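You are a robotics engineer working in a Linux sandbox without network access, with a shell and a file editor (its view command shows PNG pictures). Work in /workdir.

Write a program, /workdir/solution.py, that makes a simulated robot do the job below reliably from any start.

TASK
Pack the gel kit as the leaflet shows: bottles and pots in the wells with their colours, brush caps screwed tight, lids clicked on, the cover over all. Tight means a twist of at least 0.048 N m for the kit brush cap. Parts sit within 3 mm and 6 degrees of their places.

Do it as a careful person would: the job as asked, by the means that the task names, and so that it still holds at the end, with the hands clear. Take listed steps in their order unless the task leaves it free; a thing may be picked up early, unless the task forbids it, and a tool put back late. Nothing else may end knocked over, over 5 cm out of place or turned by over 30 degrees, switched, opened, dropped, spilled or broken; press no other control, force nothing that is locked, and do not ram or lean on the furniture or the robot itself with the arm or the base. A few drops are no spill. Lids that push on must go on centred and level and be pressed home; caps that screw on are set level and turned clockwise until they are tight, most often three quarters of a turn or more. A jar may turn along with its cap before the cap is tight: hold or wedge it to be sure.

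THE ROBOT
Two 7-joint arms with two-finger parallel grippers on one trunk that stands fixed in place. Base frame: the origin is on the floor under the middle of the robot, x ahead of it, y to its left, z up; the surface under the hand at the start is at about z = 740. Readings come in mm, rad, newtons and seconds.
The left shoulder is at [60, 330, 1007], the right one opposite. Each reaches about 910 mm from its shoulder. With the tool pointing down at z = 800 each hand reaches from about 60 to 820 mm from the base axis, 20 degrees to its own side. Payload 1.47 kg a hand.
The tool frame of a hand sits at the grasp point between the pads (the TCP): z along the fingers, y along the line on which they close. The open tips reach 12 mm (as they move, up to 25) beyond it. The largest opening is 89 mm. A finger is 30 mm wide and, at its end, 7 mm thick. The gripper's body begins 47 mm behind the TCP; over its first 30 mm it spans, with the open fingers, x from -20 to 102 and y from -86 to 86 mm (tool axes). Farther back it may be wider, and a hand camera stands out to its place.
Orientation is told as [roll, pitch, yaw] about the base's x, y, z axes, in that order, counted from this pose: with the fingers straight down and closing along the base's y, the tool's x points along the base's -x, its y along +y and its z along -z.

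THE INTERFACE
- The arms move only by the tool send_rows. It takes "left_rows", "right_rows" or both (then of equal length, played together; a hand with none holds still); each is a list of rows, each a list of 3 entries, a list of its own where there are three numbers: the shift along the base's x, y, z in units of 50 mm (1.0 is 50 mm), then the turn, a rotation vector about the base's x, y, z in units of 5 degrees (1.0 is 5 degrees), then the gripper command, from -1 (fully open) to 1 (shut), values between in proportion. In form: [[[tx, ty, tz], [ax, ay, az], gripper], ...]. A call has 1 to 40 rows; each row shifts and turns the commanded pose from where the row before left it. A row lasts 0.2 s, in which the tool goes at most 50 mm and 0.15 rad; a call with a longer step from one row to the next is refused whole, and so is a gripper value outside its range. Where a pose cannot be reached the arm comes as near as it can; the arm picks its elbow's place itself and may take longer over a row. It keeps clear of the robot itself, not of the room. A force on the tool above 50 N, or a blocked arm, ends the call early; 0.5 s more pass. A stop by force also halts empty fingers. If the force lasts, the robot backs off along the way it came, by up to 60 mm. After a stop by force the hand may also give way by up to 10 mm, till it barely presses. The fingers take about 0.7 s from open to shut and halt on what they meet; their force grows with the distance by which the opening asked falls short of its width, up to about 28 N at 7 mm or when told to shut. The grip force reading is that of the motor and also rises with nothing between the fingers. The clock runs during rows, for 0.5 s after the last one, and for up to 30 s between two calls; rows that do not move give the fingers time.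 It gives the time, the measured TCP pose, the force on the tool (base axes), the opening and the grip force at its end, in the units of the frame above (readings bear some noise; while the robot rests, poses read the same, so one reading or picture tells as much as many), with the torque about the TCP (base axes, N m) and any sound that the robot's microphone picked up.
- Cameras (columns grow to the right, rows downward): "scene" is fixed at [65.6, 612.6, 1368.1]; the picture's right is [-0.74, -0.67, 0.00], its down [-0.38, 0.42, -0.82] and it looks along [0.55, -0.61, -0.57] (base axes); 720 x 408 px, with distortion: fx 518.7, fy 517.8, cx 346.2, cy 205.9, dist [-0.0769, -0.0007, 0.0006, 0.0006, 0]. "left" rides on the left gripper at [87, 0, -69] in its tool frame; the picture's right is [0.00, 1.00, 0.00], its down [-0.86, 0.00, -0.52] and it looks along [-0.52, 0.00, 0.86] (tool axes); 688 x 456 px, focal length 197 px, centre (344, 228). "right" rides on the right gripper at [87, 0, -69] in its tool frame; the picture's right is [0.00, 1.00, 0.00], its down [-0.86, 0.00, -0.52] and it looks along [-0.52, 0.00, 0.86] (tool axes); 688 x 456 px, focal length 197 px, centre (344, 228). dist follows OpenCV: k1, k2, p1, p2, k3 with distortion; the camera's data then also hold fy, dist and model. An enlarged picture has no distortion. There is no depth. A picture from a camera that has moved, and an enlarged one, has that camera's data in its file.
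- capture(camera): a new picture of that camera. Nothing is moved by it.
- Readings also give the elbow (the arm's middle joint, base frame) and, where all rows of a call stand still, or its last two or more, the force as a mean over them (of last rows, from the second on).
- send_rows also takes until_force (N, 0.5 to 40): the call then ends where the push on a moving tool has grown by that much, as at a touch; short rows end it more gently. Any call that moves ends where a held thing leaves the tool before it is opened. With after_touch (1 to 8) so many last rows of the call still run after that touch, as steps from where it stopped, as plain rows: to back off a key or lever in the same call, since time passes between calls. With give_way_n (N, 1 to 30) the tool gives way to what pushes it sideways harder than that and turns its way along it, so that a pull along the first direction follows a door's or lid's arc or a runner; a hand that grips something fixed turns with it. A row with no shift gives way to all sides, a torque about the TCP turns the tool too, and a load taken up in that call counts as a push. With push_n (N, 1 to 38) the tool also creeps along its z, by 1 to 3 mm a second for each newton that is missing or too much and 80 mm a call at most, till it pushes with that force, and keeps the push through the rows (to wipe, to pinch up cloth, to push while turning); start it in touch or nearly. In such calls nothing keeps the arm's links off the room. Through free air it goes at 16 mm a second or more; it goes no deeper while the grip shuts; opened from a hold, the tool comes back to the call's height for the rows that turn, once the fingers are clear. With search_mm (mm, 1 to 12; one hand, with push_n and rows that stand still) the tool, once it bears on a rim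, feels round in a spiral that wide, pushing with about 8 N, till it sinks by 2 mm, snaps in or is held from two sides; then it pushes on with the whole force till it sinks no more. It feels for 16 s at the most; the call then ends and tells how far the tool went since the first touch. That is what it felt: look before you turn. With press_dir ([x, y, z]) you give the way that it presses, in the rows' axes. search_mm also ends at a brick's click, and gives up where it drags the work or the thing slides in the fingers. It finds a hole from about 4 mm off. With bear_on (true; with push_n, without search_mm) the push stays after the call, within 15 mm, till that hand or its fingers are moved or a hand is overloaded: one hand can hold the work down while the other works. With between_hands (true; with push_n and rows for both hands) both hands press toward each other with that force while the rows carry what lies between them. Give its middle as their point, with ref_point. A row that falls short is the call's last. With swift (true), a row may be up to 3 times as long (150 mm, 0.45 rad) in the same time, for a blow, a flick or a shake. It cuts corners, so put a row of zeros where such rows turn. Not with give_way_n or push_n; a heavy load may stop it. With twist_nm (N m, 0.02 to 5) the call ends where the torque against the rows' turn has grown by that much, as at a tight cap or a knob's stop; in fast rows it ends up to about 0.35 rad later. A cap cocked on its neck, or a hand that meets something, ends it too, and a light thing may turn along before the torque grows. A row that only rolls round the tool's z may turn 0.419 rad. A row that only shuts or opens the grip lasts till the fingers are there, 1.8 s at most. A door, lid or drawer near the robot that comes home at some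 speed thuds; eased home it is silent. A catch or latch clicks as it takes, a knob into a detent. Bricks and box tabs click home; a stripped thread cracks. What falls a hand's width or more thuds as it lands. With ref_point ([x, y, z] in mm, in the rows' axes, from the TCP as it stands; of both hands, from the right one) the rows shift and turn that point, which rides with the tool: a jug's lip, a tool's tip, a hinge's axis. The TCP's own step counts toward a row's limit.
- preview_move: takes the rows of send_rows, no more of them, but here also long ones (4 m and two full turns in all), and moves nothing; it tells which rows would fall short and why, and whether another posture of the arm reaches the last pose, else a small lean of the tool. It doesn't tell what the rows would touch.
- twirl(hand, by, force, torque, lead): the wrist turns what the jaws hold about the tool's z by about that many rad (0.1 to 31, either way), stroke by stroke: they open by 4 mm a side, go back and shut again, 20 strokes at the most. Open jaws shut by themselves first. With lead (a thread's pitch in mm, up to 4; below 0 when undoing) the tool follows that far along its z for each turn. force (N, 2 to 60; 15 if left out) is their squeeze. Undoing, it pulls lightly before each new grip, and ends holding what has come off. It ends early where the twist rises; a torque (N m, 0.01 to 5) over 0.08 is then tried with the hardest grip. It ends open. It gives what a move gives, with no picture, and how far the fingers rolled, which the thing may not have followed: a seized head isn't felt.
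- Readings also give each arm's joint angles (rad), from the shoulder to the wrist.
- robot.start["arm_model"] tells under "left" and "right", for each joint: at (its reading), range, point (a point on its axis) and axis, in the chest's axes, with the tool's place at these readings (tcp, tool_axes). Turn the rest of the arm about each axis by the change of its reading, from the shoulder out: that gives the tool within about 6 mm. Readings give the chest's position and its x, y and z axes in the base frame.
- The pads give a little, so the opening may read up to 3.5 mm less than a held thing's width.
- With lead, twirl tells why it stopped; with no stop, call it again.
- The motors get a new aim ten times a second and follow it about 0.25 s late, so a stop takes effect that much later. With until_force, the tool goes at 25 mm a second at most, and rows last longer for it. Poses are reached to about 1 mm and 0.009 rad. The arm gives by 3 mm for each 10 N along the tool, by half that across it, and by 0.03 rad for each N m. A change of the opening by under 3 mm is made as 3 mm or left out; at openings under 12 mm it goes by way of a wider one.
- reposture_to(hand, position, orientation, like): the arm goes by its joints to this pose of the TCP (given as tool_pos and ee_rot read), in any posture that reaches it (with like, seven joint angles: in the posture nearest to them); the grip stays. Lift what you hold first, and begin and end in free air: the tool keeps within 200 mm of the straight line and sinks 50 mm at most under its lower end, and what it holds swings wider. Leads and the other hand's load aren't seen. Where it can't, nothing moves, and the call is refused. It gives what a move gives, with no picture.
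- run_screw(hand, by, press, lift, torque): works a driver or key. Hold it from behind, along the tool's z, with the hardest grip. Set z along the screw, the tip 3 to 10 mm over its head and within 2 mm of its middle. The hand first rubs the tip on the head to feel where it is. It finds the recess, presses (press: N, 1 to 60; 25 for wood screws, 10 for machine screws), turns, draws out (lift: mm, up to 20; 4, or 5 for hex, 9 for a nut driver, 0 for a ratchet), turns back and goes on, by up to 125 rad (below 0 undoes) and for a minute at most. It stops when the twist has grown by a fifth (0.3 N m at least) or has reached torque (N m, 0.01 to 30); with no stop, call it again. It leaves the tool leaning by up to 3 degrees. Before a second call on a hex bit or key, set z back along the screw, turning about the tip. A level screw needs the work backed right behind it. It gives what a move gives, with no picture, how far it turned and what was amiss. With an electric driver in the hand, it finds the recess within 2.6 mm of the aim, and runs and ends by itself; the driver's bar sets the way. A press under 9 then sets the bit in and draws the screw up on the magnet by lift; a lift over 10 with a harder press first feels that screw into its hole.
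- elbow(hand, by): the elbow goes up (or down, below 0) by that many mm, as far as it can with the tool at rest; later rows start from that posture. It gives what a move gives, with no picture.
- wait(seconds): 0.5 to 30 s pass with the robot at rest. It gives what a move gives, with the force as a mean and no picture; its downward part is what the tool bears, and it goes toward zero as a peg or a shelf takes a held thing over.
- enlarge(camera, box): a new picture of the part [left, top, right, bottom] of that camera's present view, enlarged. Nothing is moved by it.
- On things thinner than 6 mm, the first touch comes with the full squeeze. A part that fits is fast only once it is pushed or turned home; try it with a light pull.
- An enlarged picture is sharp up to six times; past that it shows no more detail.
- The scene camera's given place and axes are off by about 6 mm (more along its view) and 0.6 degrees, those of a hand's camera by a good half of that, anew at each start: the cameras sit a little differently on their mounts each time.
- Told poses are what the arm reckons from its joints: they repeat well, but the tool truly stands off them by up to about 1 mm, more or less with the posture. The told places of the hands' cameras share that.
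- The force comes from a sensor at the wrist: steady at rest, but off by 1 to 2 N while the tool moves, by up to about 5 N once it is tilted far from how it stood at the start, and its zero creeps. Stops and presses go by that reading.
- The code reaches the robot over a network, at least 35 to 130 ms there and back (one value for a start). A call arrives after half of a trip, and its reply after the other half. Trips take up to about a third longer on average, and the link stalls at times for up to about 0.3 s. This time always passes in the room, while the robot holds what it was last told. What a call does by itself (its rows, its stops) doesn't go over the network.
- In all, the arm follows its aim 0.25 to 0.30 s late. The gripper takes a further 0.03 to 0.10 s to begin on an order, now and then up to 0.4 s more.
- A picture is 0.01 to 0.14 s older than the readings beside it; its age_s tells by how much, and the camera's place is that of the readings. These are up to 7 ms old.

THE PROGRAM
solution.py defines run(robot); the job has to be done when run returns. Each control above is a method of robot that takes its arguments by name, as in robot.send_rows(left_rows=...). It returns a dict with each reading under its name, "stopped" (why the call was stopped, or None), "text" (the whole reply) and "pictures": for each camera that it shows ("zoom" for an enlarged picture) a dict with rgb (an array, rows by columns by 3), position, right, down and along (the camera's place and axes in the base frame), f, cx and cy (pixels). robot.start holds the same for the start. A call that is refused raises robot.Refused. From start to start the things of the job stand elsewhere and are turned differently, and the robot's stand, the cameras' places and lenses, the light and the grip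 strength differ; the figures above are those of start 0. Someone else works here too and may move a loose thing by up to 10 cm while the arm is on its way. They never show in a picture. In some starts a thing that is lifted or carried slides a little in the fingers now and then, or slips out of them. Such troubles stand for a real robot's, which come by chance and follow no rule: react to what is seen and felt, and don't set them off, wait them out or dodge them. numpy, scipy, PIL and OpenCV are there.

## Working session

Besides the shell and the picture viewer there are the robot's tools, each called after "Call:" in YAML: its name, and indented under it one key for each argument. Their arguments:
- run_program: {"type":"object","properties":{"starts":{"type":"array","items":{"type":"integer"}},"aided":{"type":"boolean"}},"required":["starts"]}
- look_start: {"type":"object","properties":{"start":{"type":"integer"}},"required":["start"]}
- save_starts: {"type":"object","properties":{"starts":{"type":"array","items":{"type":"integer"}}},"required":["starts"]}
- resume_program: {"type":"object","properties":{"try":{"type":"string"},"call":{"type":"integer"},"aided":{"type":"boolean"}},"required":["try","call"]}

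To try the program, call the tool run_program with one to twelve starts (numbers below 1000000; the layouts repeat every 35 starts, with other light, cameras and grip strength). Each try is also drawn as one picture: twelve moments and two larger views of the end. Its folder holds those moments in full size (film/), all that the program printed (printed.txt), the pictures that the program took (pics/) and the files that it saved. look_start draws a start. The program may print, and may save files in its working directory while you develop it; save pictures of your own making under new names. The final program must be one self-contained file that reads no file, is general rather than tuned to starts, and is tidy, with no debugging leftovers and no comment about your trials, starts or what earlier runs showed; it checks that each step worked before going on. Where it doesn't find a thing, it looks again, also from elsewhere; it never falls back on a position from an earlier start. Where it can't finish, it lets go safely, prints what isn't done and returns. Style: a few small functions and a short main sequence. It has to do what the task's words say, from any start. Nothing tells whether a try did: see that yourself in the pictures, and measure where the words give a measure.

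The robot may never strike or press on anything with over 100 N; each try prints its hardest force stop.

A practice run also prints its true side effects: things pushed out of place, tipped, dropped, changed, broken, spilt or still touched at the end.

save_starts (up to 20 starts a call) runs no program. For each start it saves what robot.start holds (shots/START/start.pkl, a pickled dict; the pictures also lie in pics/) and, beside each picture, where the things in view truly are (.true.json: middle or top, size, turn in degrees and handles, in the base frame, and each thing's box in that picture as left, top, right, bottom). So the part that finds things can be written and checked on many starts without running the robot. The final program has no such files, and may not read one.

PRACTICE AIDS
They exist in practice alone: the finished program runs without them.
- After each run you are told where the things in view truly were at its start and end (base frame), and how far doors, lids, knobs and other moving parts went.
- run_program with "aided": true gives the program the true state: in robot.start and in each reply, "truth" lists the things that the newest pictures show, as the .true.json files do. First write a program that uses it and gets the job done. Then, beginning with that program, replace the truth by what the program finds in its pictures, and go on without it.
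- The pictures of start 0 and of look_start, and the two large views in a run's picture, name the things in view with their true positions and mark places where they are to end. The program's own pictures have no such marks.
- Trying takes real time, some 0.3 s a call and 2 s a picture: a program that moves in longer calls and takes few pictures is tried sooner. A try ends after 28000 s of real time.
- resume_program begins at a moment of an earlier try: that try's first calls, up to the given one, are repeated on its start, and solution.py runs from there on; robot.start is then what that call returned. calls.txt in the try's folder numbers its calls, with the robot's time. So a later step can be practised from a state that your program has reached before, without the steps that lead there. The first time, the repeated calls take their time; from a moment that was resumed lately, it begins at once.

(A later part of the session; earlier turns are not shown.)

```bash
cd /workdir; ls; wc -l src/*.py; cat src/a_geometry.py src/b_kit.py
```

```text
__pycache__
dev
pics
runs
shots
solution.py
src
start0
tmp
  135 src/a_geometry.py
  142 src/b_kit.py
  228 src/c_vision.py
  165 src/d_hands.py
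  116 src/e_routes.py
  202 src/f_find.py
  147 src/g_plan.py
  305 src/h_job.py
 1440 total
"""Packs the gel kit with two arms, using the hand cameras and the wrist force sensors.

Lengths are in mm and angles in degrees. A pose is a 4 x 4 matrix in the base frame.
"""
from collections import Counter
from contextlib import suppress
from dataclasses import dataclass, field, replace
from functools import lru_cache
from itertools import islice, product

import cv2
import numpy as np
from numpy.linalg import inv, norm
from scipy.spatial.transform import Rotation

TABLE = 740.0
WELL_FLOOR = 12.0
TRAY_TOP = 26.6


class Setback(Exception):
    """A step did not work out and has to be planned anew."""


# ---------------------------------------------------------------- poses

def pose(at=(0, 0, 0), roll=0.0, pitch=0.0, yaw=0.0):
    (a, b, c), (d, e, f) = (wave(np.radians([roll, pitch, yaw])) for wave in (np.cos, np.sin))
    return np.array([[c * b, c * e * d - f * a, c * e * a + f * d, at[0]],
                     [f * b, f * e * d + c * a, f * e * a - c * d, at[1]],
                     [-e, b * d, b * a, at[2]],
                     [0, 0, 0, 1]])


def apply(frame, points):
    return np.asarray(points, float) @ frame[:3, :3].T + frame[:3, 3]


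def shifted(frame, by):
    return pose(by) @ frame


def raised(frame, by):
    return shifted(frame, (0, 0, by))


def moved(frame, by, turn):
    """The frame shifted, and turned about its own origin by a rotation vector in base axes."""
    result = shifted(frame, by)
    result[:3, :3] = cv2.Rodrigues(np.radians(np.asarray(turn, float)))[0] @ frame[:3, :3]
    return result


def difference(start, end):
    """The shift and the rotation vector that lead from one pose to another."""
    turn = Rotation.from_matrix(end[:3, :3] @ start[:3, :3].T).as_rotvec(degrees=True)
    return end[:3, 3] - start[:3, 3], turn


def first(option):
    return option[0]


def heading(vector):
    return np.degrees(np.arctan2(vector[1], vector[0]))


def grid(*axes):
    return np.stack(np.meshgrid(*axes, indexing="ij"), -1).reshape(-1, len(axes)).astype(float)


def spaced(low, high, step):
    return np.linspace(low, high, int(np.ceil((high - low) / step)) + 1)


# ---------------------------------------------------------------- shapes

def ring(length, width, radius, z, centre=(0, 0)):
    """The corners of a level rectangle with rounded corners, counter-clockwise."""
    steps = 9 if radius > 6 else 4
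    angle = np.radians(grid([0, 90, 180, 270], np.linspace(0, 90, steps)))
    quarter = np.sign([np.cos(angle[:, 0] + 0.8), np.sin(angle[:, 0] + 0.8)]).T
    flat = quarter * [length / 2 - radius, width / 2 - radius] + centre
    flat += radius * np.c_[np.cos(angle.sum(1)), np.sin(angle.sum(1))]
    return np.c_[flat, np.full(len(flat), z)]


def walk(loop, step):
    """Evenly spaced points along a closed line, and its direction at each."""
    legs = np.roll(loop, -1, 0) - loop
    lengths = norm(legs, axis=1)
    ends = np.cumsum(lengths)
    marks = np.arange(step / 2, ends[-1], step)
    leg = np.searchsorted(ends, marks)
    ways = legs[leg] / lengths[leg, None]
    return loop[leg] + ways * (marks - ends[leg] + lengths[leg])[:, None], ways


class Prism:
    """An upright prism with rounded corners and bevelled rims; a cylinder is one too."""

    def __init__(self, length, width, radius, bottom, top, bevel=0.0, top_bevel=0.0, centre=(0, 0)):
        self.middle = np.array([*centre, (bottom + top) / 2])
        self.half = np.array([length, width, top - bottom]) / 2
        self.radius = radius
        levels = [(bevel, bottom), (0, bottom + bevel), (0, top - top_bevel), (top_bevel, top)]
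        rings = [ring(length - 2 * inset, width - 2 * inset, max(radius - inset, 0), z, centre) for inset, z in levels]
        self.corners = np.unique(np.vstack(rings).round(3), axis=0)
        self.wall, self.face = rings[1], rings[3]

    def distance(self, points):
        """How far each point lies outside; negative inside."""
        out = np.abs(points - self.middle) - self.half
        x, y = out[..., 0] + self.radius, out[..., 1] + self.radius
        side = np.hypot(x.clip(0), y.clip(0)) + np.maximum(x, y).clip(None, 0) - self.radius
        return np.hypot(side.clip(0), out[..., 2].clip(0)) + np.maximum(side, out[..., 2]).clip(None, 0)

    def blocks(self, points, eye):
        """Whether the box around the prism stands between each point and the eye."""
        ways = eye - points + 1e-9
        near, far = ((self.middle + side * self.half - points) / ways for side in (-1, 1))
        return np.minimum(near, far).max(1).clip(0.005) < np.maximum(near, far).min(1).clip(None, 1)

    def skin(self):
        """Points spread over the surface."""
        step = max(4.0, norm(self.half) / 14)
        low, high = self.middle - self.half, self.middle + self.half
        rim = walk(self.wall, step)[0]
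        sides = [np.c_[rim[:, :2], np.full(len(rim), z)] for z in spaced(low[2], high[2], step)]
        ends = grid(spaced(low[0], high[0], step), spaced(low[1], high[1], step), [low[2], high[2]])
        return np.vstack(sides + [ends[self.distance(ends) < 0.1]])


def cylinder(diameter, *rest):
    return Prism(diameter, diameter, diameter / 2, *rest)


# ---------------------------------------------------------------- the kit

@dataclass(eq=False)
class Grip:
    """Where the pads may hold a part, in its own frame.

    The tips stay by the margin above the ledge, a height on the part; the width gives a little when squeezed.
    """
    axis: np.ndarray
    width: float
    middle: tuple
    half: tuple
    cost: float = 0.0
    ledge: float = 0.0
    margin: float = 2.4
    give: float = 3.6
    skews: tuple = (0,)


@dataclass(eq=False)
class Kind:
    """A shape, the ways it can rest (each with the span of yaw that looks different), its symmetries and grips."""
    pieces: list
    stances: list
    twins: list = field(default_factory=list)
    grips: list = field(default_factory=list)
    unseen: list = field(default_factory=list)
    rims: list = field(default_factory=list)
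    fineness: int = 11

    def __post_init__(self):
        self.skin = np.vstack([piece.skin() for piece in self.pieces + self.unseen])
        self.size = norm(self.pieces[0].half)

    def foot(self, where):
        """The height of the lowest point in that pose."""
        return apply(where, self.skin)[:, 2].min()


@dataclass(eq=False)
class Thing:
    kind: Kind
    colour: str
    pose: np.ndarray = None
    seat: "Seat" = None
    label_known: bool = False

    @property
    def middle(self):
        return apply(self.pose, self.kind.pieces[0].middle)


@dataclass(eq=False)
class Seat:
    """A place in the tray's frame; a part sinks by the depth to get there, and may stop short by the play."""
    name: str
    kind: Kind
    colour: str
    pose: np.ndarray
    depth: float = TRAY_TOP - WELL_FLOOR
    play: float = 7.0


def turns(count):
    return [pose(yaw=360 * step / count) for step in range(count)]


def grips(count, *spec, **options):
    return [Grip(turn[:3, 1], *spec, **options) for turn in turns(count)]


def lying(height):
    return pose((0, 0, height), pitch=90)


def inverted(height):
    return pose((0, 0, height), pitch=180)


UPRIGHT = pose()
BOTTLE = Kind([Prism(25.7, 25.7, 5, 0, 29.7, 0.6, 1.3), cylinder(11.2, 29.7, 40)],
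              [(UPRIGHT, 90), (lying(13), 360)], turns(1), grips(4, 26, (0, 0, 19), (6, 6, 8)),
              rims=[ring(8.2, 8.2, 4.1, 39.3), ring(24.6, 24.6, 4.5, 29.5)])
CAP = Kind([cylinder(17.1, 0, 34, 0, 0.8), cylinder(4.4, -14, 0), cylinder(4.8, -25, -14, 1.2)],
           [(lying(8.6), 360), (inverted(34), 0)], turns(24),
           grips(24, 17.1, (0, 0, 19), (2, 2, 13), skews=(0, -20, 20, -40, 40)))
POT = Kind([cylinder(31.8, 0, 24, 1, 1), cylinder(27.8, 24, 30, 0, 1)],
           [(UPRIGHT, 0), (lying(15.9), 360), (inverted(30), 0)], turns(24), grips(24, 31.8, (0, 0, 17), (2, 2, 6.5)))
LID = Kind([cylinder(34, 0, 11, 0, 1)],
           [(UPRIGHT, 0), (lying(17), 360), (inverted(11), 0)], turns(24), grips(24, 34, (0, 0, 5), (2, 2, 5)))
BLOCK = Kind([Prism(24, 24, 1, -27.3, 27.3)], [(pose((0, 0, 27.3)), 90), (lying(12), 180)],
             [turn @ flip for turn in turns(4) for flip in (UPRIGHT, inverted(0))],
             grips(4, 24, (0, 0, 0), (6, 6, 25), give=6.8))
BOARD = Kind([Prism(80, 26, 5.5, -2, 2)],
             [(pose((0, 0, height), roll=roll), 180) for height, roll in ((17, 90), (13, 90), (2, 0), (14, 0))],
             [turn @ flip for turn in turns(2) for flip in (UPRIGHT, inverted(0))],
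             [Grip(np.array([0, 0, side]), 4, (0, 0, 0), (9, 12, 0), give=2.5) for side in (1, -1)]
             + [Grip(np.array([side, 0, 0]), 80, (0, edge, 0), (0, 3, 1.5), cost=6, margin=0.3)
                for side, edge in product((1, -1), (5, -5))], fineness=32)
COVER = Kind([Prism(50, 12, 2, 76, 92, 0, 1)], [(UPRIGHT, 180)], turns(2),
             grips(2, 12, (0, 0, 84), (12, 0, 7), ledge=76)
             + [Grip(np.array([side, 0, 0]), 50, (0, 0, 84), (0, 4, 7), cost=4, ledge=76) for side in (1, -1)],
             [Prism(204, 134, 0, 0, 76)])
RACK = Kind([Prism(212, 40, 3, 0, 12)], [(UPRIGHT, 180)])
REST = Kind([Prism(170, 44, 3, 0, 32)], [(UPRIGHT, 180)])
LEAFLET = Kind([Prism(297, 420, 0, -2, 0, centre=(148.5, 0))], [(pose((0, 0, 2), pitch=-60), 360)],
               unseen=[Prism(170, 420, 0, -130, -2, centre=(85, 0))])
TRAY = Kind([Prism(126, 196, 5, WELL_FLOOR, TRAY_TOP)], [(UPRIGHT, 360)], unseen=[Prism(140, 210, 5, 0, WELL_FLOOR)])

BOTTLE_WELLS = {"red": (40, 72), "pink": (40, 24), "purple": (40, -24), "teal": (40, -72)}
POT_WELLS = {"gold": (-6, 72), "silver": (-6, 24), "blue": (-6, -24)}
BLOCK_WELL = (-6, -72)
SLOTS = {"left": (-48, 47), "right": (-48, -47)}
HOLES = ([ring(27.3, 27.3, 0, TRAY_TOP, at) for at in BOTTLE_WELLS.values()]
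         + [ring(33.2, 33.2, 16.6, TRAY_TOP, at) for at in POT_WELLS.values()]
         + [ring(25.4, 25.4, 0, TRAY_TOP, BLOCK_WELL)] + [ring(5.3, 81.4, 0, TRAY_TOP, at) for at in SLOTS.values()])
TRAY_EDGES = [np.vstack(part) for part in zip(*(walk(loop, 4) for loop in HOLES + [TRAY.pieces[0].face[::-1]]))]

BOTTLE_SEATS = [Seat(f"{colour} bottle", BOTTLE, colour, pose((*at, WELL_FLOOR))) for colour, at in BOTTLE_WELLS.items()]
CAP_SEATS = [Seat(f"cap on the {colour} bottle", CAP, "white", pose((*at, 46.5)), 31, 2.6)
             for colour, at in BOTTLE_WELLS.items()]
POT_SEATS = [Seat(f"{colour} pot", POT, colour, pose((*at, WELL_FLOOR))) for colour, at in POT_WELLS.items()]
LID_SEATS = [Seat(f"lid on the {colour} pot", LID, "black", pose((*at, 36.5)), 6, 3.8) for colour, at in POT_WELLS.items()]
TOOL_SEATS = [Seat(f"{side} emery board", BOARD, "rose", pose((*at, WELL_FLOOR + 13), roll=90, yaw=90))
              for side, at in SLOTS.items()] + [Seat("buffing block", BLOCK, "peach", pose((*BLOCK_WELL, WELL_FLOOR + 27.3)))]
COVER_SEATS = [Seat("cover", COVER, "gold", pose((0, 0, WELL_FLOOR), yaw=90))]
SEATS = BOTTLE_SEATS + CAP_SEATS + POT_SEATS + LID_SEATS + TOOL_SEATS + COVER_SEATS
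FIXTURES = [(RACK, "wood"), (REST, "wood")]

# Each colour is a stretch of (log red/green, log blue/green), counted from the tray's top, and a tolerance.
COLOURS = {
    "red": ((0.8, 0.12), (2.2, 0.2), 0.16), "pink": ((0.42, 0.26), (0.66, 0.37), 0.07),
    "purple": ((0.29, 0.54), (0.52, 1.05), 0.12), "teal": ((-0.4, 0.12), (-1.9, 0.14), 0.12),
    "blue": ((-0.2, 0.57), (-0.7, 0.86), 0.15), "gold": ((0.2, -0.45), (0.21, -1.1), 0.12),
    "peach": ((0.15, -0.06), (0.28, -0.13), 0.045), "wood": ((0.16, -0.22), (0.24, -0.31), 0.06),
    "rose": ((0.24, 0.2), (0.33, 0.19), 0.05), "paper": ((-0.04, 0.06), (0.02, 0.05), 0.05),
    "silver": ((-0.07, 0.15), (0.01, 0.13), 0.045), "white": ((-0.06, 0.13), (0.02, 0.07), 0.05),
    "black": ((-0.06, 0.14), (0.02, 0.12), 0.055), "ivory": ((-0.01, -0.01), (0.01, 0.01), 0.05),
}
BRIGHTNESS = {"black": (-9, -0.45), "silver": (-0.8, 9), "white": (-0.5, 9), "paper": (-0.6, 9)}
```

```bash
cd /workdir; cat src/c_vision.py src/d_hands.py
```

```text
# ---------------------------------------------------------------- pictures

class View:
    """One picture, the camera that took it, and the solids that may hide things in it."""

    def __init__(self, picture, mount_error=np.eye(4), white=(0, 0), solids=()):
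        axes = np.c_[picture["right"], picture["down"], picture["along"]]
        self.told = pose(picture["position"])
        self.told[:3, :3] = Rotation.from_matrix(axes).as_matrix()
        self.camera = self.told @ mount_error
        self.eye = self.camera[:3, 3]
        self.focal, self.centre = picture["f"], np.array([picture["cx"], picture["cy"]]) - 0.5
        self.image = cv2.GaussianBlur(picture["rgb"].astype("f4"), (0, 0), 1.0)
        self.white, self.solids, self.maps = white, list(solids), {}

    def pixels(self, points):
        local = apply(inv(self.camera), points)
        return local[..., :2] / local[..., 2:].clip(1) * self.focal + self.centre

    def point_at(self, pixel, z):
        ray = self.camera[:3, :3] @ np.append((pixel - self.centre) / self.focal, 1)
        return self.eye + ray * (z - self.eye[2]) / min(ray[2], -0.05)

    def scale(self, point):
        """Pixels per mm at that point."""
        return self.focal / max(apply(inv(self.camera), point)[2], 20)

    def shows(self, points, solids=()):
        pixels = self.pixels(points)
        seen = ((pixels > 3) & (pixels < np.array(self.image.shape[1::-1]) - 4)).all(1)
        for frame, prism in self.solids + list(solids) if seen.any() else ():
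            back = inv(frame)
            seen &= ~prism.blocks(apply(back, points), apply(back, self.eye))
        return seen

    def tint(self):
        """Per pixel of the halved picture: log red/green, log blue/green and log brightness against the usual one."""
        if "tint" not in self.maps:
            red, green, blue = np.log(self.image[::2, ::2] + 4).transpose(2, 0, 1)
            light = (red + green + blue) / 3
            self.maps["tint"] = red - green, blue - green, light - np.percentile(light[::2, ::2], 60)
        return self.maps["tint"]

    def likeness(self, colour):
        """Per pixel of the halved picture, from 0 to 1, how well it has that colour."""
        if colour not in self.maps:
            start, end, tolerance = COLOURS[colour]
            red, blue, light = self.tint()
            red, blue = red - float(self.white[0] + start[0]), blue - float(self.white[1] + start[1])
            x, y = end[0] - start[0], end[1] - start[1]
            along = ((red * x + blue * y) / (x * x + y * y)).clip(0, 1)
            darkest, lightest = BRIGHTNESS.get(colour, (-9, 9))
            miss = np.hypot(red - along * x, blue - along * y) / tolerance + abs(light - light.clip(darkest, lightest)) * 5
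            self.maps[colour] = 1 / (1 + miss ** 4)
        return self.maps[colour]

    def edges(self, level):
        """Per pixel of the picture shrunk by 2 ** level and for eight directions, from 0 to 255, how clear an edge it is."""
        if level not in self.maps:
            small = cv2.resize(self.image, None, fx=0.5 ** level, fy=0.5 ** level, interpolation=cv2.INTER_AREA)
            small = np.log(cv2.GaussianBlur(small, (0, 0), 0.6) + 25)
            small += 1.5 * (small - small.mean(2, keepdims=True))
            right, down = (cv2.Sobel(small, -1, x, 1 - x, scale=1 / 8) for x in (1, 0))
            across = np.stack([norm(right * float(np.cos(a)) + down * float(np.sin(a)), axis=2)
                               for a in np.arange(8) * np.pi / 8], -1)
            across = (across - np.roll(across, 4, 2)).clip(0)
            across = (across - cv2.GaussianBlur(across, (0, 0), 3)).clip(0)
            self.maps[level] = (255 * cv2.GaussianBlur(np.tanh(across / 0.02), (0, 0), 0.7)).astype("u1")
        return self.maps[level]


def sample(image, pixels):
    pixels = np.atleast_2d(pixels).astype("f4").reshape(len(pixels), -1, 2)
    return cv2.remap(image, pixels, None, cv2.INTER_LINEAR, borderMode=cv2.BORDER_REPLICATE)


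def solids_of(things):
    return [(thing.pose, piece) for thing in things for piece in thing.kind.pieces]


def outline(view, kind, where):
    """Points, in the thing's own frame, on the edges that the view should show, and the edges' directions."""
    if kind is TRAY:
        return TRAY_EDGES
    eye, found = apply(inv(where), view.eye), []
    loops = [piece.corners[cv2.convexHull(view.pixels(apply(where, piece.corners)).astype("f4"), returnPoints=False)[:, 0]]
             for piece in kind.pieces]
    for loop in loops + [rim for rim in kind.rims if eye[2] > rim[0, 2] + 10]:
        points, ways = walk(loop, kind.size / kind.fineness)
        free = np.ones(len(points), bool)
        for piece in kind.pieces:
            if piece.distance(loop).max() > 0.1:
                free &= ~piece.blocks(points, eye)
        found.append((points[free], ways[free]))
    return [np.vstack(part) for part in zip(*found)]


def normals(view, where, points, ways):
    along = view.pixels(apply(where, points + 0.1 * ways)) - view.pixels(apply(where, points))
    return along[:, ::-1] * [-1, 1] / (norm(along, axis=1, keepdims=True) + 1e-9)


def search(views, thing, guesses, reach, step, solids=(), plane=np.eye(3)[:2]):
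    """Slides each guessed pose about in the plane. Gives the best match of outline and colour: (score, pose)."""
    kind, best = thing.kind, (0.0, guesses[0])
    offsets = grid(*[np.arange(-(reach // step), reach // step + 1) * step] * len(plane)) @ plane
    body = kind.pieces[0]
    for guess in guesses:
        total, weight = np.zeros(len(offsets)), 0.4
        for view in views:
            points, ways = outline(view, kind, guess)
            seen = view.shows(apply(guess, points), solids)
            if seen.mean() < 0.4:
                continue
            points, ways = points[seen], ways[seen]
            normal = normals(view, guess, points, ways)
            direction = np.rint(np.arctan2(normal[:, 1], normal[:, 0]) * 8 / np.pi).astype(int) % 8
            level = int(np.clip(np.rint(np.log2(step * view.scale(guess[:3, 3]) / 1.7)), 0, 4))
            edges = view.edges(level)
            at = ((view.pixels(apply(guess, points) + offsets[:, None]) + 0.5) / 2 ** level).astype(int)
            at = at.clip(0, np.array(edges.shape[1::-1]) - 1)
            rarity = (np.bincount(direction)[direction] + len(direction) / 16) ** -0.5
            edge = edges[at[..., 1], at[..., 0], direction] @ (rarity / rarity.sum() / 255)
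            rim = points[body.distance(points) < 0.1][::2] - body.middle
            inner, outer = (sample(view.likeness(thing.colour), view.pixels(
                apply(guess, body.middle + np.vstack([rim * share for share in shares] + [[0, 0, 0]])) + offsets[:, None]
            ) / 2).mean(1) for shares in ((0.4, 0.8), (1.35,)))
            total += seen.mean() * edge * (0.25 + 0.75 * (inner * 1.3).clip(0, 1)) * (1 - 0.5 * outer)
            weight += seen.mean()
        if total.max() / weight > best[0]:
            best = total.max() / weight, shifted(guess, offsets[total.argmax()])
    return best


def match_edges(view, kind, where, reach, solids):
    """The outline's points that have an edge nearby, that edge's pixels and normals, and how many were looked for."""
    points, ways = outline(view, kind, where)
    seen = view.shows(apply(where, points), solids)
    points, ways = points[seen], ways[seen]
    if not len(points):
        return points, points[:, :2], points[:, :2], 0
    pixels, normal = view.pixels(apply(where, points)), normals(view, where, points, ways)
    steps = np.arange(-reach - 1.5, reach + 1.6, 0.5)
    lines = pixels[:, None] + steps[:, None] * normal[:, None]
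    profile = sum(sample(view.image, lines + side * normal[:, None, ::-1] * [1, -1]) for side in (-2, 0, 2)) / 3
    slope = profile[:, 2:] - profile[:, :-2]
    slope = slope.sum(2).clip(0) / 1.7 if kind is TRAY else norm(slope, axis=2)
    before, here, after, steps = slope[:, :-2], slope[:, 1:-1], slope[:, 2:], steps[2:-2]
    merit = (here >= after) * (here > before) * (here > 1.5) * np.sqrt(here) * np.exp(-0.5 * (steps / reach) ** 2)
    pick = np.arange(len(points)), merit.argmax(1)
    offset = steps[pick[1]] + 0.25 * (before - after)[pick] / (before - 2 * here + after)[pick].clip(None, -1e-6)
    found = merit[pick] > 0
    return points[found], (pixels + offset[:, None] * normal)[found], normal[found], len(points)


def refine(views, kind, place, spread, reach, solids=()):
    """Fits the parameters of place(view, parameters), a pose, so that the outline lies on the pictures' edges.

    The spread tells how far from zero each is expected, the reach how many pixels off an edge may be.
    Gives the parameters and the share of the outline that found its edge.
    """
    spread, values = np.array(spread, float), np.zeros(len(spread))
    for span in [*np.geomspace(max(reach, 3), 2.5, 3 + int(reach / 5)), 2.5]:
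        matches = [match_edges(view, kind, place(view, values), span, solids) for view in views]

        def misses(trial):
            return np.concatenate([((view.pixels(apply(place(view, trial), points)) - hits) * normal).sum(1)
                                   for view, (points, hits, normal, _) in zip(views, matches)])

        miss = misses(values)
        slopes = np.stack([misses(values + nudge) - miss for nudge in 0.01 * np.eye(len(values))], 1) / 0.01
        change = np.zeros(len(values))
        for _ in range(5):
            weighted = slopes.T * 0.2 / (1 + ((miss + slopes @ change) / (span / 2.5)) ** 2) ** 2
            change = -np.linalg.solve(weighted @ slopes + np.diag(spread ** -2), weighted @ miss + values / spread ** 2)
        values = values + change
    return values, (abs(misses(values)) < 1.5).sum() / max(sum(match[3] for match in matches), 15)


def adjust(views, kind, guess, spread, reach, solids=(), axes=np.eye(3)):
    """Refines a pose by shifts along and turns about the given axes; the reach is in mm. Gives (share, pose)."""
    centre = pose(kind.pieces[0].middle)

    def place(_, values):
        return moved(guess @ centre, axes @ values[:3], axes @ values[3:]) @ inv(centre)

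    reach *= max(view.scale(guess[:3, 3]) for view in views)
    values, share = refine(views, kind, place, np.clip(spread, 1e-3, None), reach, solids)
    return share, place(None, values)


def spot_tray(view, step=3):
    """The tray's rough pose, by matching its pattern of wells with the picture seen from above: (score, pose)."""
    def detail(image):
        return cv2.GaussianBlur(image, (0, 0), 0.7) - cv2.GaussianBlur(image, (0, 0), 4)

    places = grid(np.arange(150, 1000, step), np.arange(-500, 500, step), [TABLE + TRAY_TOP])
    places = places.reshape(len(np.unique(places[:, 0])), -1, 3)
    above = detail(np.log(sample(view.image[..., 1], view.pixels(places)) + 15))
    best, half = (0.0, None), 114 // step
    for yaw in range(-180, 180, 4):
        pattern = np.full((2 * half + 1,) * 2, 0.6, "f4")
        for loop, shade in [(TRAY.unseen[0].face, 0), (TRAY.pieces[0].face, 1)] + [(hole, 0.2) for hole in HOLES]:
            corners = (apply(pose(yaw=yaw), loop)[:, 1::-1] / step + half) * 16
            cv2.fillConvexPoly(pattern, corners.astype("i4"), shade, shift=4)
        _, score, _, (column, row) = cv2.minMaxLoc(cv2.matchTemplate(above, detail(pattern), cv2.TM_CCOEFF_NORMED))
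        if score > best[0]:
            best = score, pose((*places[row + half, column + half, :2], TABLE), yaw=yaw)
    return best


def blobs(views, thing, z):
    """Places at that height where the pictures show a patch of the thing's colour, the clearest first."""
    found = []
    for view in views:
        size = np.sort(thing.kind.pieces[0].half)[1:].mean() * view.scale(view.point_at(view.centre, z)) / 4
        likeness = cv2.resize(view.likeness(thing.colour), None, fx=0.5, fy=0.5, interpolation=cv2.INTER_AREA)
        patch = cv2.GaussianBlur(likeness, (0, 0), 0.6 * size) - 0.7 * cv2.GaussianBlur(likeness, (0, 0), 1.5 * size)
        peaks = (patch == cv2.dilate(patch, np.ones((5, 5)))) & (patch > 0.05)
        found += [(patch[row, column], view.point_at(np.array([column, row]) * 4 + 1.5, z))
                  for row, column in np.argwhere(peaks)]
    places = []
    for _, place in sorted(found, key=lambda blob: -blob[0]):
        if all(norm(place - other) > 0.5 * thing.kind.size for other in places):
            places.append(place)
    return places


# ---------------------------------------------------------------- the hands

DOWN = pose(pitch=180)
MOUNT = pose((86.62, 0, -69.97), pitch=-31.1) @ pose(yaw=90)
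WIDE_OPEN = 88.7
HOME_JOINTS = [-0.45, -1.07, -0.15, 2.75, 0.0, 1.13, -0.5]
UPPER_ARM, FOREARM, WRIST_OFFSET, WRIST_HEIGHT = 297.7, 351.1, 76, 247
HAND_BODY = [Prism(50, 86, 5, -80, -47), Prism(86, 96, 30, -220, -77), Prism(34, 56, 3, -128, -62, centre=(-41, 0)),
             Prism(49, 40, 3, -103, -52, centre=(86.5, 0)), Prism(90, 40, 3, -135, -80, centre=(65, 0)),
             cylinder(242, -295, -200)]


def tool_pose(at, pitch, yaw):
    """The hand pointing down; a positive pitch lifts the camera's side."""
    return pose(at, 0, pitch, yaw) @ DOWN


def fingertip(opening):
    """How far the tips stand beyond the TCP."""
    return np.sqrt(55 ** 2 - (opening / 2 - 9) ** 2) - 29.6


@lru_cache(None)
def fingers(opening):
    """The pads, the fingers behind them and their links."""
    tip, inner = fingertip(opening), min(opening, 34) / 2
    parts = [(30, opening / 2, opening / 2 + 7.5, tip - 20, tip), (30, opening / 2, opening / 2 + 14, tip - 48, tip - 20),
             (24, inner, opening / 2 + 42, -100, tip - 48)]
    return [Prism(width, far - near, 0, back, front, centre=(0, side * (near + far) / 2))
            for width, near, far, back, front in parts for side in (1, -1)]


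class Hand:
    """One arm with its gripper and camera. The load is the thing it holds, the hold that thing's pose in the tool frame."""

    def __init__(self, robot, side):
        self.robot, self.side, self.sign = robot, side, 1 if side == "left" else -1
        self.shoulder = np.array([60, 330 * self.sign, 1007.0])
        self.home = tool_pose((300, 450 * self.sign, 1020), 20, 180)
        self.opening, self.heard = WIDE_OPEN, ""
        self.load, self.hold = None, None
        self.mount_error, self.bias, self.white, self.awkward = np.eye(4), np.zeros(3), (0, 0), []
        self.read(robot.start)

    def read(self, reply):
        told = {name: reply[f"{self.side}_{name}"] for name in ("tool_pos", "ee_rot", "finger_gap", "joint angles")}
        self.pose = pose(told["tool_pos"] + self.bias, *np.degrees(told["ee_rot"])) @ DOWN
        self.gap, self.joints = told["finger_gap"], np.array(told["joint angles"])
        self.force, self.torque = (np.array(reply[f"{self.side}_{name}"]) for name in ("force", "torque"))
        self.heard += "".join(line for line in reply.get("text", "").splitlines() if line.startswith("heard"))

    def bearing(self, point):
        return heading(point - self.shoulder)

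    def angles(self, tool):
        """Roll, pitch and yaw, the yaw on the turn of the wrist that has the camera pointing away from the shoulder."""
        x, y, z = tool[2, :3] * [-1, 1, -1]
        bearing = self.bearing(tool[:3, 3])
        return heading((z, y)), heading((np.hypot(y, z), -x)), bearing + (heading(-tool[:3, 0]) - bearing) % 360

    def wrist(self, tool):
        """The wrist's place, counted from the shoulder."""
        back = tool[:3, 3] - WRIST_HEIGHT * tool[:3, 2] - self.shoulder
        across = back - (back @ tool[:3, 2]) * tool[:3, 2]
        return back - WRIST_OFFSET * across / (norm(across) + 1e-6)

    def slack(self, tool):
        """How much farther the arm could stretch."""
        return UPPER_ARM + FOREARM - norm(self.wrist(tool))

    def bend(self, tool):
        """From 0 to 1, how far the tool is from the forearm's line and from the side where the wrist flips over."""
        wrist = self.wrist(tool)
        at_wrist = np.arccos(np.clip((FOREARM ** 2 + wrist @ wrist - UPPER_ARM ** 2) / (2 * FOREARM * norm(wrist)), -1, 1))
        droop = np.degrees(at_wrist - np.arcsin(wrist[2] / norm(wrist))) + 13
        _, aside, up = tool[:3, 2] @ pose(pitch=droop, yaw=heading(wrist))[:3, :3]
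        return np.hypot(aside, min(up, 0))

    def strain(self, tool):
        """How uneasy a pose is for this arm; infinite where it can't be taken."""
        roll, pitch, yaw = self.angles(tool)
        place, slack = tool[:3, 3], self.slack(tool)
        twist = yaw - self.bearing(place) - 180
        if not 8 < slack < 480 or abs(twist) > 145 or abs(roll) > 15 or not -42 < pitch < 72:
            return np.inf
        cramped = max(slack - 380, 0) / 30 + max(-place[1] * self.sign, 0) / 120
        failed = sum(norm(place - other[:3, 3]) < 90 and norm((tool - other)[:3, :3]) < 0.6 for other in self.awkward)
        return ((twist / 100) ** 4 + abs(twist) / 200 + abs(pitch) / 20 + max(35 - slack, 0) / 15
                + max(0.45 - self.bend(tool), 0) * 7 + cramped + 3 * failed)

    def drawn_in(self, tool):
        """The pose brought toward the shoulder as far as the arm's reach demands."""
        inward = (self.shoulder - tool[:3, 3]) * [1, 1, 0]
        for _ in range(5):
            tool = shifted(tool, inward / norm(inward) * max(7 - self.slack(tool), 0))
        return tool

    def path(self, *stops):
        """Poses close enough for rows, from the first stop through the others."""
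        marks = [np.r_[tool[:3, 3], self.angles(tool)] for tool in stops]
        poses = [stops[0]]
        for start, end in zip(marks, marks[1:]):
            count = int(max(norm((end - start)[:3]) / 28, norm((end - start)[3:]) / 7)) + 1
            poses += [pose(mark[:3], *mark[3:]) @ DOWN for mark in np.linspace(start, end, count + 1)[1:]]
        return poses

    def rows(self, path):
        steps = [difference(start, end) for start, end in zip(path, path[1:])]
        return {f"{self.side}_rows": [[(by / 50).tolist(), (turn / 5).tolist(), float(1 - 2 * self.opening / WIDE_OPEN)]
                                      for by, turn in steps]}

    def can_follow(self, path):
        sparse = path[:-1:len(path) // 40 + 1] + path[-1:]
        return "fall short" not in self.robot.preview_move(**self.rows(sparse))["text"]

    def follow(self, path, **guard):
        """Moves along the path; tells whether it got to the end without being stopped."""
        for start in range(0, len(path) - 1, 40):
            reply = self.robot.send_rows(**self.rows(path[start:start + 41]), **guard)
            self.read(reply)
            if self.load and self.gap < self.opening + 1.2:
                self.load = None
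                raise Setback("the part slipped out of the fingers")
            if reply["stopped"]:
                return False
        return True

    def go(self, *stops):
        if not self.follow(self.path(self.pose, *stops)):
            raise Setback("the hand was stopped on its way")

    def lower(self, by, step=2.0, force=3.0):
        """Goes straight down until it touches something; tells whether it did."""
        return not self.follow([raised(self.pose, -depth) for depth in spaced(0, max(by, 0), step)], until_force=force)

    def push(self, rest, step):
        """Goes down by a small step, yielding to what pushes sideways. Gives the upward force beyond the one at rest."""
        x, y, _ = self.force - rest
        self.follow([self.pose, shifted(self.pose, (0.22 * x, 0.22 * y, -step))])
        return self.force[2] - rest[2]

    def grip(self, opening):
        self.load, self.opening = None, float(np.clip(opening, 0, WIDE_OPEN))
        self.follow([self.pose] * 2)

    def unwind(self):
        """Rolls the wrist away from its stop."""
        way = np.sign(self.robot.start["arm_model"][self.side]["axis"][6][2])
        self.follow([self.pose @ pose(yaw=yaw) for yaw in np.linspace(0, 0.8 * way * np.degrees(self.joints[6]), 21)])

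    def view(self, target, half):
        """An enlarged picture that reaches about that far above and below the target."""
        whole = self.robot.start["pictures"][self.side]
        size = np.array(whole["rgb"].shape[1::-1])
        x, y, depth = apply(inv(self.pose @ MOUNT @ self.mount_error), target)
        reach = np.clip(half * whole["f"] / max(depth, 20), size[1] / 12, size[1] / 2) * size / size[1]
        middle = np.clip(np.array([x, y]) / max(depth, 20) * whole["f"] + size / 2, reach, size - reach)
        box = [int(edge) for edge in np.rint(np.r_[middle - reach, middle + reach])]
        view = View(self.robot.enlarge(camera=self.side, box=box)["pictures"]["zoom"], self.mount_error, self.white)
        self.bias += 0.4 * difference(self.pose, view.told @ inv(MOUNT))[0]
        self.pose = view.told @ inv(MOUNT)
        view.solids = [(self.pose, piece) for piece in fingers(round(self.gap))]
        return view
```

```bash
cd /workdir; cat src/e_routes.py src/f_find.py
```

```text
# ---------------------------------------------------------------- getting about

CRUISE = TABLE + 110
MARGIN = 2.0


class Bench:
    """The hands and all that is known to stand on the table."""

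    def __init__(self, robot):
        self.hands = [Hand(robot, "left"), Hand(robot, "right")]
        self.tray, self.leaflet = Thing(TRAY, "ivory"), Thing(LEAFLET, "paper")
        self.parts, self.done, self.screwed, self.sweeps = [], [], Counter(), 0

    def things(self, *others):
        """All whose place is known, apart from the given ones."""
        return [thing for thing in [self.tray, self.leaflet, *self.parts] if thing.pose is not None and thing not in others]

    def obstacles(self, *others):
        return np.vstack([np.zeros((0, 3))] + [apply(thing.pose, thing.kind.skin) for thing in self.things(*others)])

    def move_tray(self, to):
        for part in self.parts:
            if part.seat:
                part.pose = to @ inv(self.tray.pose) @ part.pose
        self.tray.pose = to

    def floor(self, point):
        """The height of the tray's top or of the table at that place."""
        level = apply(inv(self.tray.pose), point) * [1, 1, 0] + TRAY.pieces[0].middle
        return TABLE + TRAY_TOP * (TRAY.pieces[0].distance(level) < 0)


def clearance(obstacles, frame, pieces):
    """The least distance from the pieces, set in that frame, to the obstacles and the table."""
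    near = apply(inv(frame), obstacles[norm(obstacles - frame[:3, 3], axis=1) < 340])
    return min(min(piece.distance(near).min(initial=99), apply(frame, piece.corners)[:, 2].min() - TABLE + 1)
               for piece in pieces)


def hand_clearance(obstacles, tool, opening):
    return clearance(obstacles, tool, fingers(round(opening)) + HAND_BODY)


def route(bench, hand, goal):
    """A free path to the goal: up, across and down again, drawn back toward the robot where need be."""
    obstacles = bench.obstacles(hand.load)
    carried = hand.load.kind.pieces + hand.load.kind.unseen if hand.load else []
    hanging = norm(apply(hand.hold, hand.load.kind.skin)[:, 2:], axis=1).max() if hand.load else 30

    def room(tool):
        return min([hand_clearance(obstacles, tool, hand.gap)] + [clearance(obstacles, tool @ hand.hold, [piece]) for piece in carried])

    least = min(8, room(hand.pose) - 1, room(goal) - 1)
    for back, higher in product((0, 100, 200), (0, 60, 140)):
        tops = [raised(tool, max(CRUISE + hanging + higher - tool[2, 3], 0)) for tool in (hand.pose, goal)]
        detour = [shifted(top, (-np.clip(top[0, 3] - 300, 0, back), 0, 0)) for top in tops if back]
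        path = [hand.pose] + [hand.drawn_in(tool) for tool in hand.path(hand.pose, tops[0], *detour, tops[1], goal)[1:-1]] + [goal]
        if all(room(tool) > least for tool in path):
            return path
    raise Setback("there is no free way for the hand")


def park(bench, hand):
    """Takes the empty hand to its home at the side, and sets the arm's joints right if they have wandered."""
    if norm(hand.pose - hand.home) > 10:
        hand.follow(route(bench, hand, hand.home))
    if abs(hand.joints - HOME_JOINTS).max() > 1.1:
        with suppress(hand.robot.Refused):
            hand.read(hand.robot.reposture_to(hand=hand.side, position=hand.home[:3, 3].tolist(), like=HOME_JOINTS,
                                              orientation=[0, np.radians(20), np.pi]))


def travel(bench, hand, goal, *onward):
    """Takes the hand to the goal, if it can go on from there through the other poses. The other hand stands aside."""
    park(bench, bench.hands[hand is bench.hands[0]])
    later = [hand.drawn_in(tool) for tool in hand.path(goal, *onward)[1:]]
    path = route(bench, hand, goal)
    reachable = hand.can_follow(path + later)
    if not reachable and not hand.load:
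        park(bench, hand)
        path = route(bench, hand, goal)
        reachable = hand.can_follow(path + later)
    if not (reachable and hand.follow(path) and norm(hand.pose - goal) < 6):
        hand.awkward += [goal, *onward[-1:]]
        raise Setback("the arm can't get there")


def easiest(bench, options, opening):
    """Of the options (hand, tool pose, cost), the easiest one that has room: (hand, tool pose)."""
    obstacles = bench.obstacles()
    for cost, hand, tool in sorted(((cost + hand.strain(tool), hand, tool) for hand, tool, cost in options), key=first):
        if cost < np.inf and hand_clearance(obstacles, tool, opening) > MARGIN:
            return hand, tool
    raise Setback("no hand has room there")


def look(bench, hands, target, eyes, half, twist=0):
    """A picture of the target, from the easiest of the eyes (counted from the target) or from as near to one as can be."""
    def options():
        for hand, eye, back, pitch, turn in product(hands, eyes, range(0, 300, 60), range(0, 51, 10), range(-90, 91, 30)):
            bearing = hand.bearing(target)
            tool = tool_pose((0, 0, 0), pitch, bearing + 180 + turn)
            tool[:3, 3] = target + eye - back * pose(yaw=bearing)[:3, 0] - apply(tool, MOUNT[:3, 3])
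            x, y, depth = apply(inv(tool @ MOUNT), target)
            askew = np.hypot(heading((depth, x)) / 2, heading((depth, y)) + 16) / max(35 - heading((depth, half)), 6)
            if askew < 1.7:
                yield hand, tool, 1.5 * askew ** 2 + back / 25 + abs(turn - twist) / 30

    hand, tool = easiest(bench, options(), WIDE_OPEN)
    travel(bench, hand, tool)
    if hand.opening < WIDE_OPEN:
        hand.grip(WIDE_OPEN)
    return hand.view(target, half)


# ---------------------------------------------------------------- finding things

def find_tray(bench, hand):
    """Looks over the table from several places until the tray shows, and notes its rough pose."""
    for ahead, aside in product((580, 460, 700), (0, 200, -200)):
        score, place = spot_tray(look(bench, [hand], np.array([ahead, aside, TABLE]), [(-60, 40 * hand.sign, 460)], 260))
        if score > 0.35:
            return bench.move_tray(place)
    raise Setback("the tray is nowhere to be seen")


def find_leaflet(bench, views):
    """The leaflet stands behind the tray and is the one tall thing that the hands have to keep off."""
    guesses = [bench.tray.pose @ pose((220, 0, 0), yaw=yaw) @ LEAFLET.stances[0][0] for yaw in range(-15, 16, 3)]
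    place = search(views, bench.leaflet, guesses, 160, 10)[1]
    bench.leaflet.pose = adjust(views, LEAFLET, place, (20, 20, 0, 0, 0, 3), 12)[1]


def calibrate(bench, hand):
    """Learns how the camera sits on its mount, and the tray's exact pose, from three pictures of the tray."""
    tray = bench.tray.pose
    views = [look(bench, [hand], bench.tray.middle, [(x, y, 240)], 100, twist)
             for x, y, twist in ((0, -30, -60), (-70, 30 * hand.sign, 0), (0, 30, 60))]

    def error(values):
        return pose(values[4:7], *values[7:10]) @ np.diag([1, 1, 1 + values[10] / 100, 1])

    def place(view, values):
        return view.told @ inv(view.told @ error(values)) @ tray @ pose(values[:3], yaw=values[3])

    values, share = refine(views, TRAY, place, (15, 15, 0.5, 3, 5, 5, 5, 0.7, 0.7, 0.7, 0.5), 30)
    if share < 0.6:
        raise Setback("the tray's pictures don't agree")
    bench.move_tray(tray @ pose((*values[:2], 0), yaw=values[3]))
    strip = apply(place(views[1], values), grid([-33], spaced(-85, 85, 5), [TRAY_TOP]))
    hand.white = [np.median(sample(tint, views[1].pixels(strip) / 2)) for tint in views[1].tint()[:2]]
    hand.mount_error = error(values)


def fit(views, thing, guess, reach, solids):
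    """Refines the pose of a thing that rests on level ground: (merit, pose)."""
    share, place = adjust(views, thing.kind, guess, (3, 3, 0, 0, 0, 8), reach, solids)
    return share * search(views, thing, [place], 1, 1, solids)[0], place


def turned(thing, yaws):
    centre = pose(thing.middle)
    return [centre @ pose(yaw=yaw) @ inv(centre) @ thing.pose for yaw in yaws]


def refind(views, thing, yaws, reach, step, solids=()):
    """The best fit of the thing where it was last seen or nearby: (merit, pose)."""
    nearby = search(views, thing, turned(thing, yaws), reach, step, solids)[1]
    return max((fit(views, thing, guess, step + 1, solids) for guess in (thing.pose, nearby)), key=first)


def could_lie(bench, views, place, floor):
    """Whether that place is on the given floor, off the leaflet and in view."""
    off_leaflet = LEAFLET.pieces[0].distance(apply(inv(bench.leaflet.pose), place))
    return (150 < place[0] < 1000 and abs(place[1]) < 700 and bench.floor(place) == floor and off_leaflet > 20
            and any(view.shows(place[None], solids_of(bench.things()))[0] for view in views))


def sightings(bench, views, thing, upset):
    """Every place where the pictures may show such a thing: (merit, thing). An upset one may lie any way up."""
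    kind, solids, step = thing.kind, solids_of(bench.things()), max(2.5, thing.kind.size / 20)
    ways = product(enumerate(kind.stances), (TABLE, TABLE + TRAY_TOP)) if upset else [((0, kind.stances[0]), TABLE)]
    for (rank, (stance, span)), floor in ways:
        middle = apply(stance, kind.pieces[0].middle)
        places = (place for place in blobs(views, thing, floor + middle[2]) if could_lie(bench, views, place, floor))
        for place in islice(places, 14 if floor == TABLE else 4):
            near = [view for view in views if view.shows(place[None])[0]]
            guesses = [pose(place, yaw=yaw) @ pose(-middle) @ stance
                       for yaw in np.arange(0, max(span, 1), np.clip(300 / kind.size, 5, 15))]
            rough = search(near, thing, guesses, max(5 * step, kind.size / 2), step, solids)[1]
            merit, found = fit(near, thing, rough, 1.2 * step, solids)
            yield merit * (0.85 if rank else 1), Thing(kind, thing.colour, found)


def overlap(one, other):
    if {one.kind, other.kind} == {RACK, BOARD} or one.seat and other.seat:
        return False
    return norm(one.middle - other.middle) < 10 or any(
        b.kind.pieces[0].distance(apply(inv(b.pose) @ a.pose, a.kind.skin)).min() < -1.9 for a, b in ((one, other), (other, one)))


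def missing(bench):
    """How many things of each kind and colour are not known yet."""
    wanted = Counter([(seat.kind, seat.colour) for seat in SEATS] + FIXTURES)
    return wanted - Counter((part.kind, part.colour) for part in bench.parts)


def is_free(bench, thing):
    return not any(overlap(thing, part) for part in bench.parts)


def identify(bench, found, least):
    """Adds the best set of sightings that don't overlap to the known parts."""
    for merit, thing in sorted(found, key=first, reverse=True):
        if merit > least and missing(bench)[thing.kind, thing.colour] and is_free(bench, thing):
            bench.parts.append(thing)


def sweep(bench):
    """Pictures of the whole table, from other places each time."""
    views, shift = [], 45 * np.array([np.sin(2 * bench.sweeps), np.sin(5 * bench.sweeps), 0])
    bench.sweeps += 1
    for hand in bench.hands:
        for ahead, aside in ((-150, 110), (20, 110), (190, 110), (190, 370), (20, 370), (-150, 370)):
            target = bench.tray.pose[:3, 3] + [ahead, aside * hand.sign, 0] + shift
            views.append(look(bench, [hand], target, [(0, 0, 420)], 190))
    return views


def first_survey(bench):
    """Finds the things as they were laid out."""
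    views = sweep(bench)
    find_leaflet(bench, views)
    identify(bench, [found for sort in missing(bench) for found in sightings(bench, views, Thing(*sort), False)], 0.2)


def inspect(bench, thing):
    """Looks closely from two sides at a thing that may lie any way up: (merit, thing)."""
    views = [look(bench, bench.hands, thing.middle, [(x, side, 200) for x in (-70, 0, 70)], thing.kind.size + 35)
             for side in (95, -95)]
    found = [(merit, other) for merit, other in sightings(bench, views, thing, True)
             if norm(other.middle - thing.middle) < 25 and is_free(bench, other)]
    return max(found, key=first, default=(0, thing))


def recover(bench, views, sort, least):
    """Looks closely at the likeliest places of a missing thing, and adds what it finds to the known parts."""
    tried, found = [], []
    for merit, thing in sorted(sightings(bench, views, Thing(*sort), True), key=first, reverse=True):
        if len(tried) < 3 and merit > 0.05 and is_free(bench, thing) and all(norm(thing.middle - at) > 25 for at in tried):
            tried.append(thing.middle)
            with suppress(Setback):
                merit, thing = inspect(bench, thing)
            found.append((merit, thing))
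            identify(bench, found, 0.28)
            if not missing(bench)[sort]:
                return
    identify(bench, found, least)


def survey(bench, seat):
    """Looks over the table again, keeps what is still in place and searches for the rest. The seat may be filled."""
    for least in (0.2, 0.14, 0.08):
        views = sweep(bench)
        bench.move_tray(refind(views, bench.tray, range(-30, 31, 5), 110, 5)[1])
        doubted = [part for part in bench.parts if part.seat not in bench.done + [seat]]
        bench.parts = [part for part in bench.parts if part.seat in bench.done]
        solids = solids_of(bench.things())
        for part in [Thing(seat.kind, seat.colour, bench.tray.pose @ seat.pose, seat), *doubted]:
            merit, place = fit(views, part, part.pose, 2.5, solids)
            if norm(place - part.pose) < 3.5:
                identify(bench, [(merit, part)], 0.15)
        for sort in missing(bench):
            recover(bench, views, sort, least)
        if not set(missing(bench)) - set(FIXTURES):
            return


def confirm(bench, view, thing, reach=12):
    """Makes sure by a close picture that the thing is about where it was thought to be, and notes its exact pose."""
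    merit, place = refind([view], thing, (0, -7, 7), reach, 1.5, solids_of(bench.things(thing)))
    if merit < 0.1:
        raise Setback("a part is not where it was seen")
    thing.pose = place


def label_signs(view, bottle):
    """For each side of the bottle, how much of its colour is missing at the label's height; nan where it can't be seen."""
    def colourfulness(points):
        return norm([np.median(sample(tint, view.pixels(points) / 2)) - white for tint, white in zip(view.tint(), view.white)])

    signs = np.full(4, np.nan)
    for side, turn in enumerate(turns(4)):
        face = bottle.pose @ turn
        towards = apply(inv(face), view.eye) - [-13, 0, 19]
        label, glass = (apply(face, grid([-13], spaced(-7, 7, 1), spaced(low, high, 1))) for low, high in ((16, 22), (5, 10)))
        if -towards[0] / norm(towards) > 0.2 and view.shows(label).all():
            signs[side] = 1 - colourfulness(label) / colourfulness(glass)
    return signs


def find_label(bench, bottle):
    """Looks at the bottle's corners until the label shows or three sides are bare; turns its pose so the label is at -x."""
    signs = np.full(4, np.nan)
    for _ in range(4):
        unknown = np.isnan(signs)
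        corners = [side for side in range(4) if unknown[side] or unknown[(side + 1) % 4]]
        eyes = [(bottle.pose @ turns(4)[side])[:3, :3] @ [-85, -85, 200] for side in corners]
        view = look(bench, bench.hands, bottle.middle, eyes, 45)
        confirm(bench, view, bottle)
        signs = np.fmax(signs, label_signs(view, bottle))
        if (signs > 0.4).any() or np.isnan(signs).sum() <= 1:
            bottle.pose, bottle.label_known = bottle.pose @ turns(4)[np.nan_to_num(signs, nan=0.4).argmax()], True
            return
    raise Setback("the bottle's label can't be seen")
```

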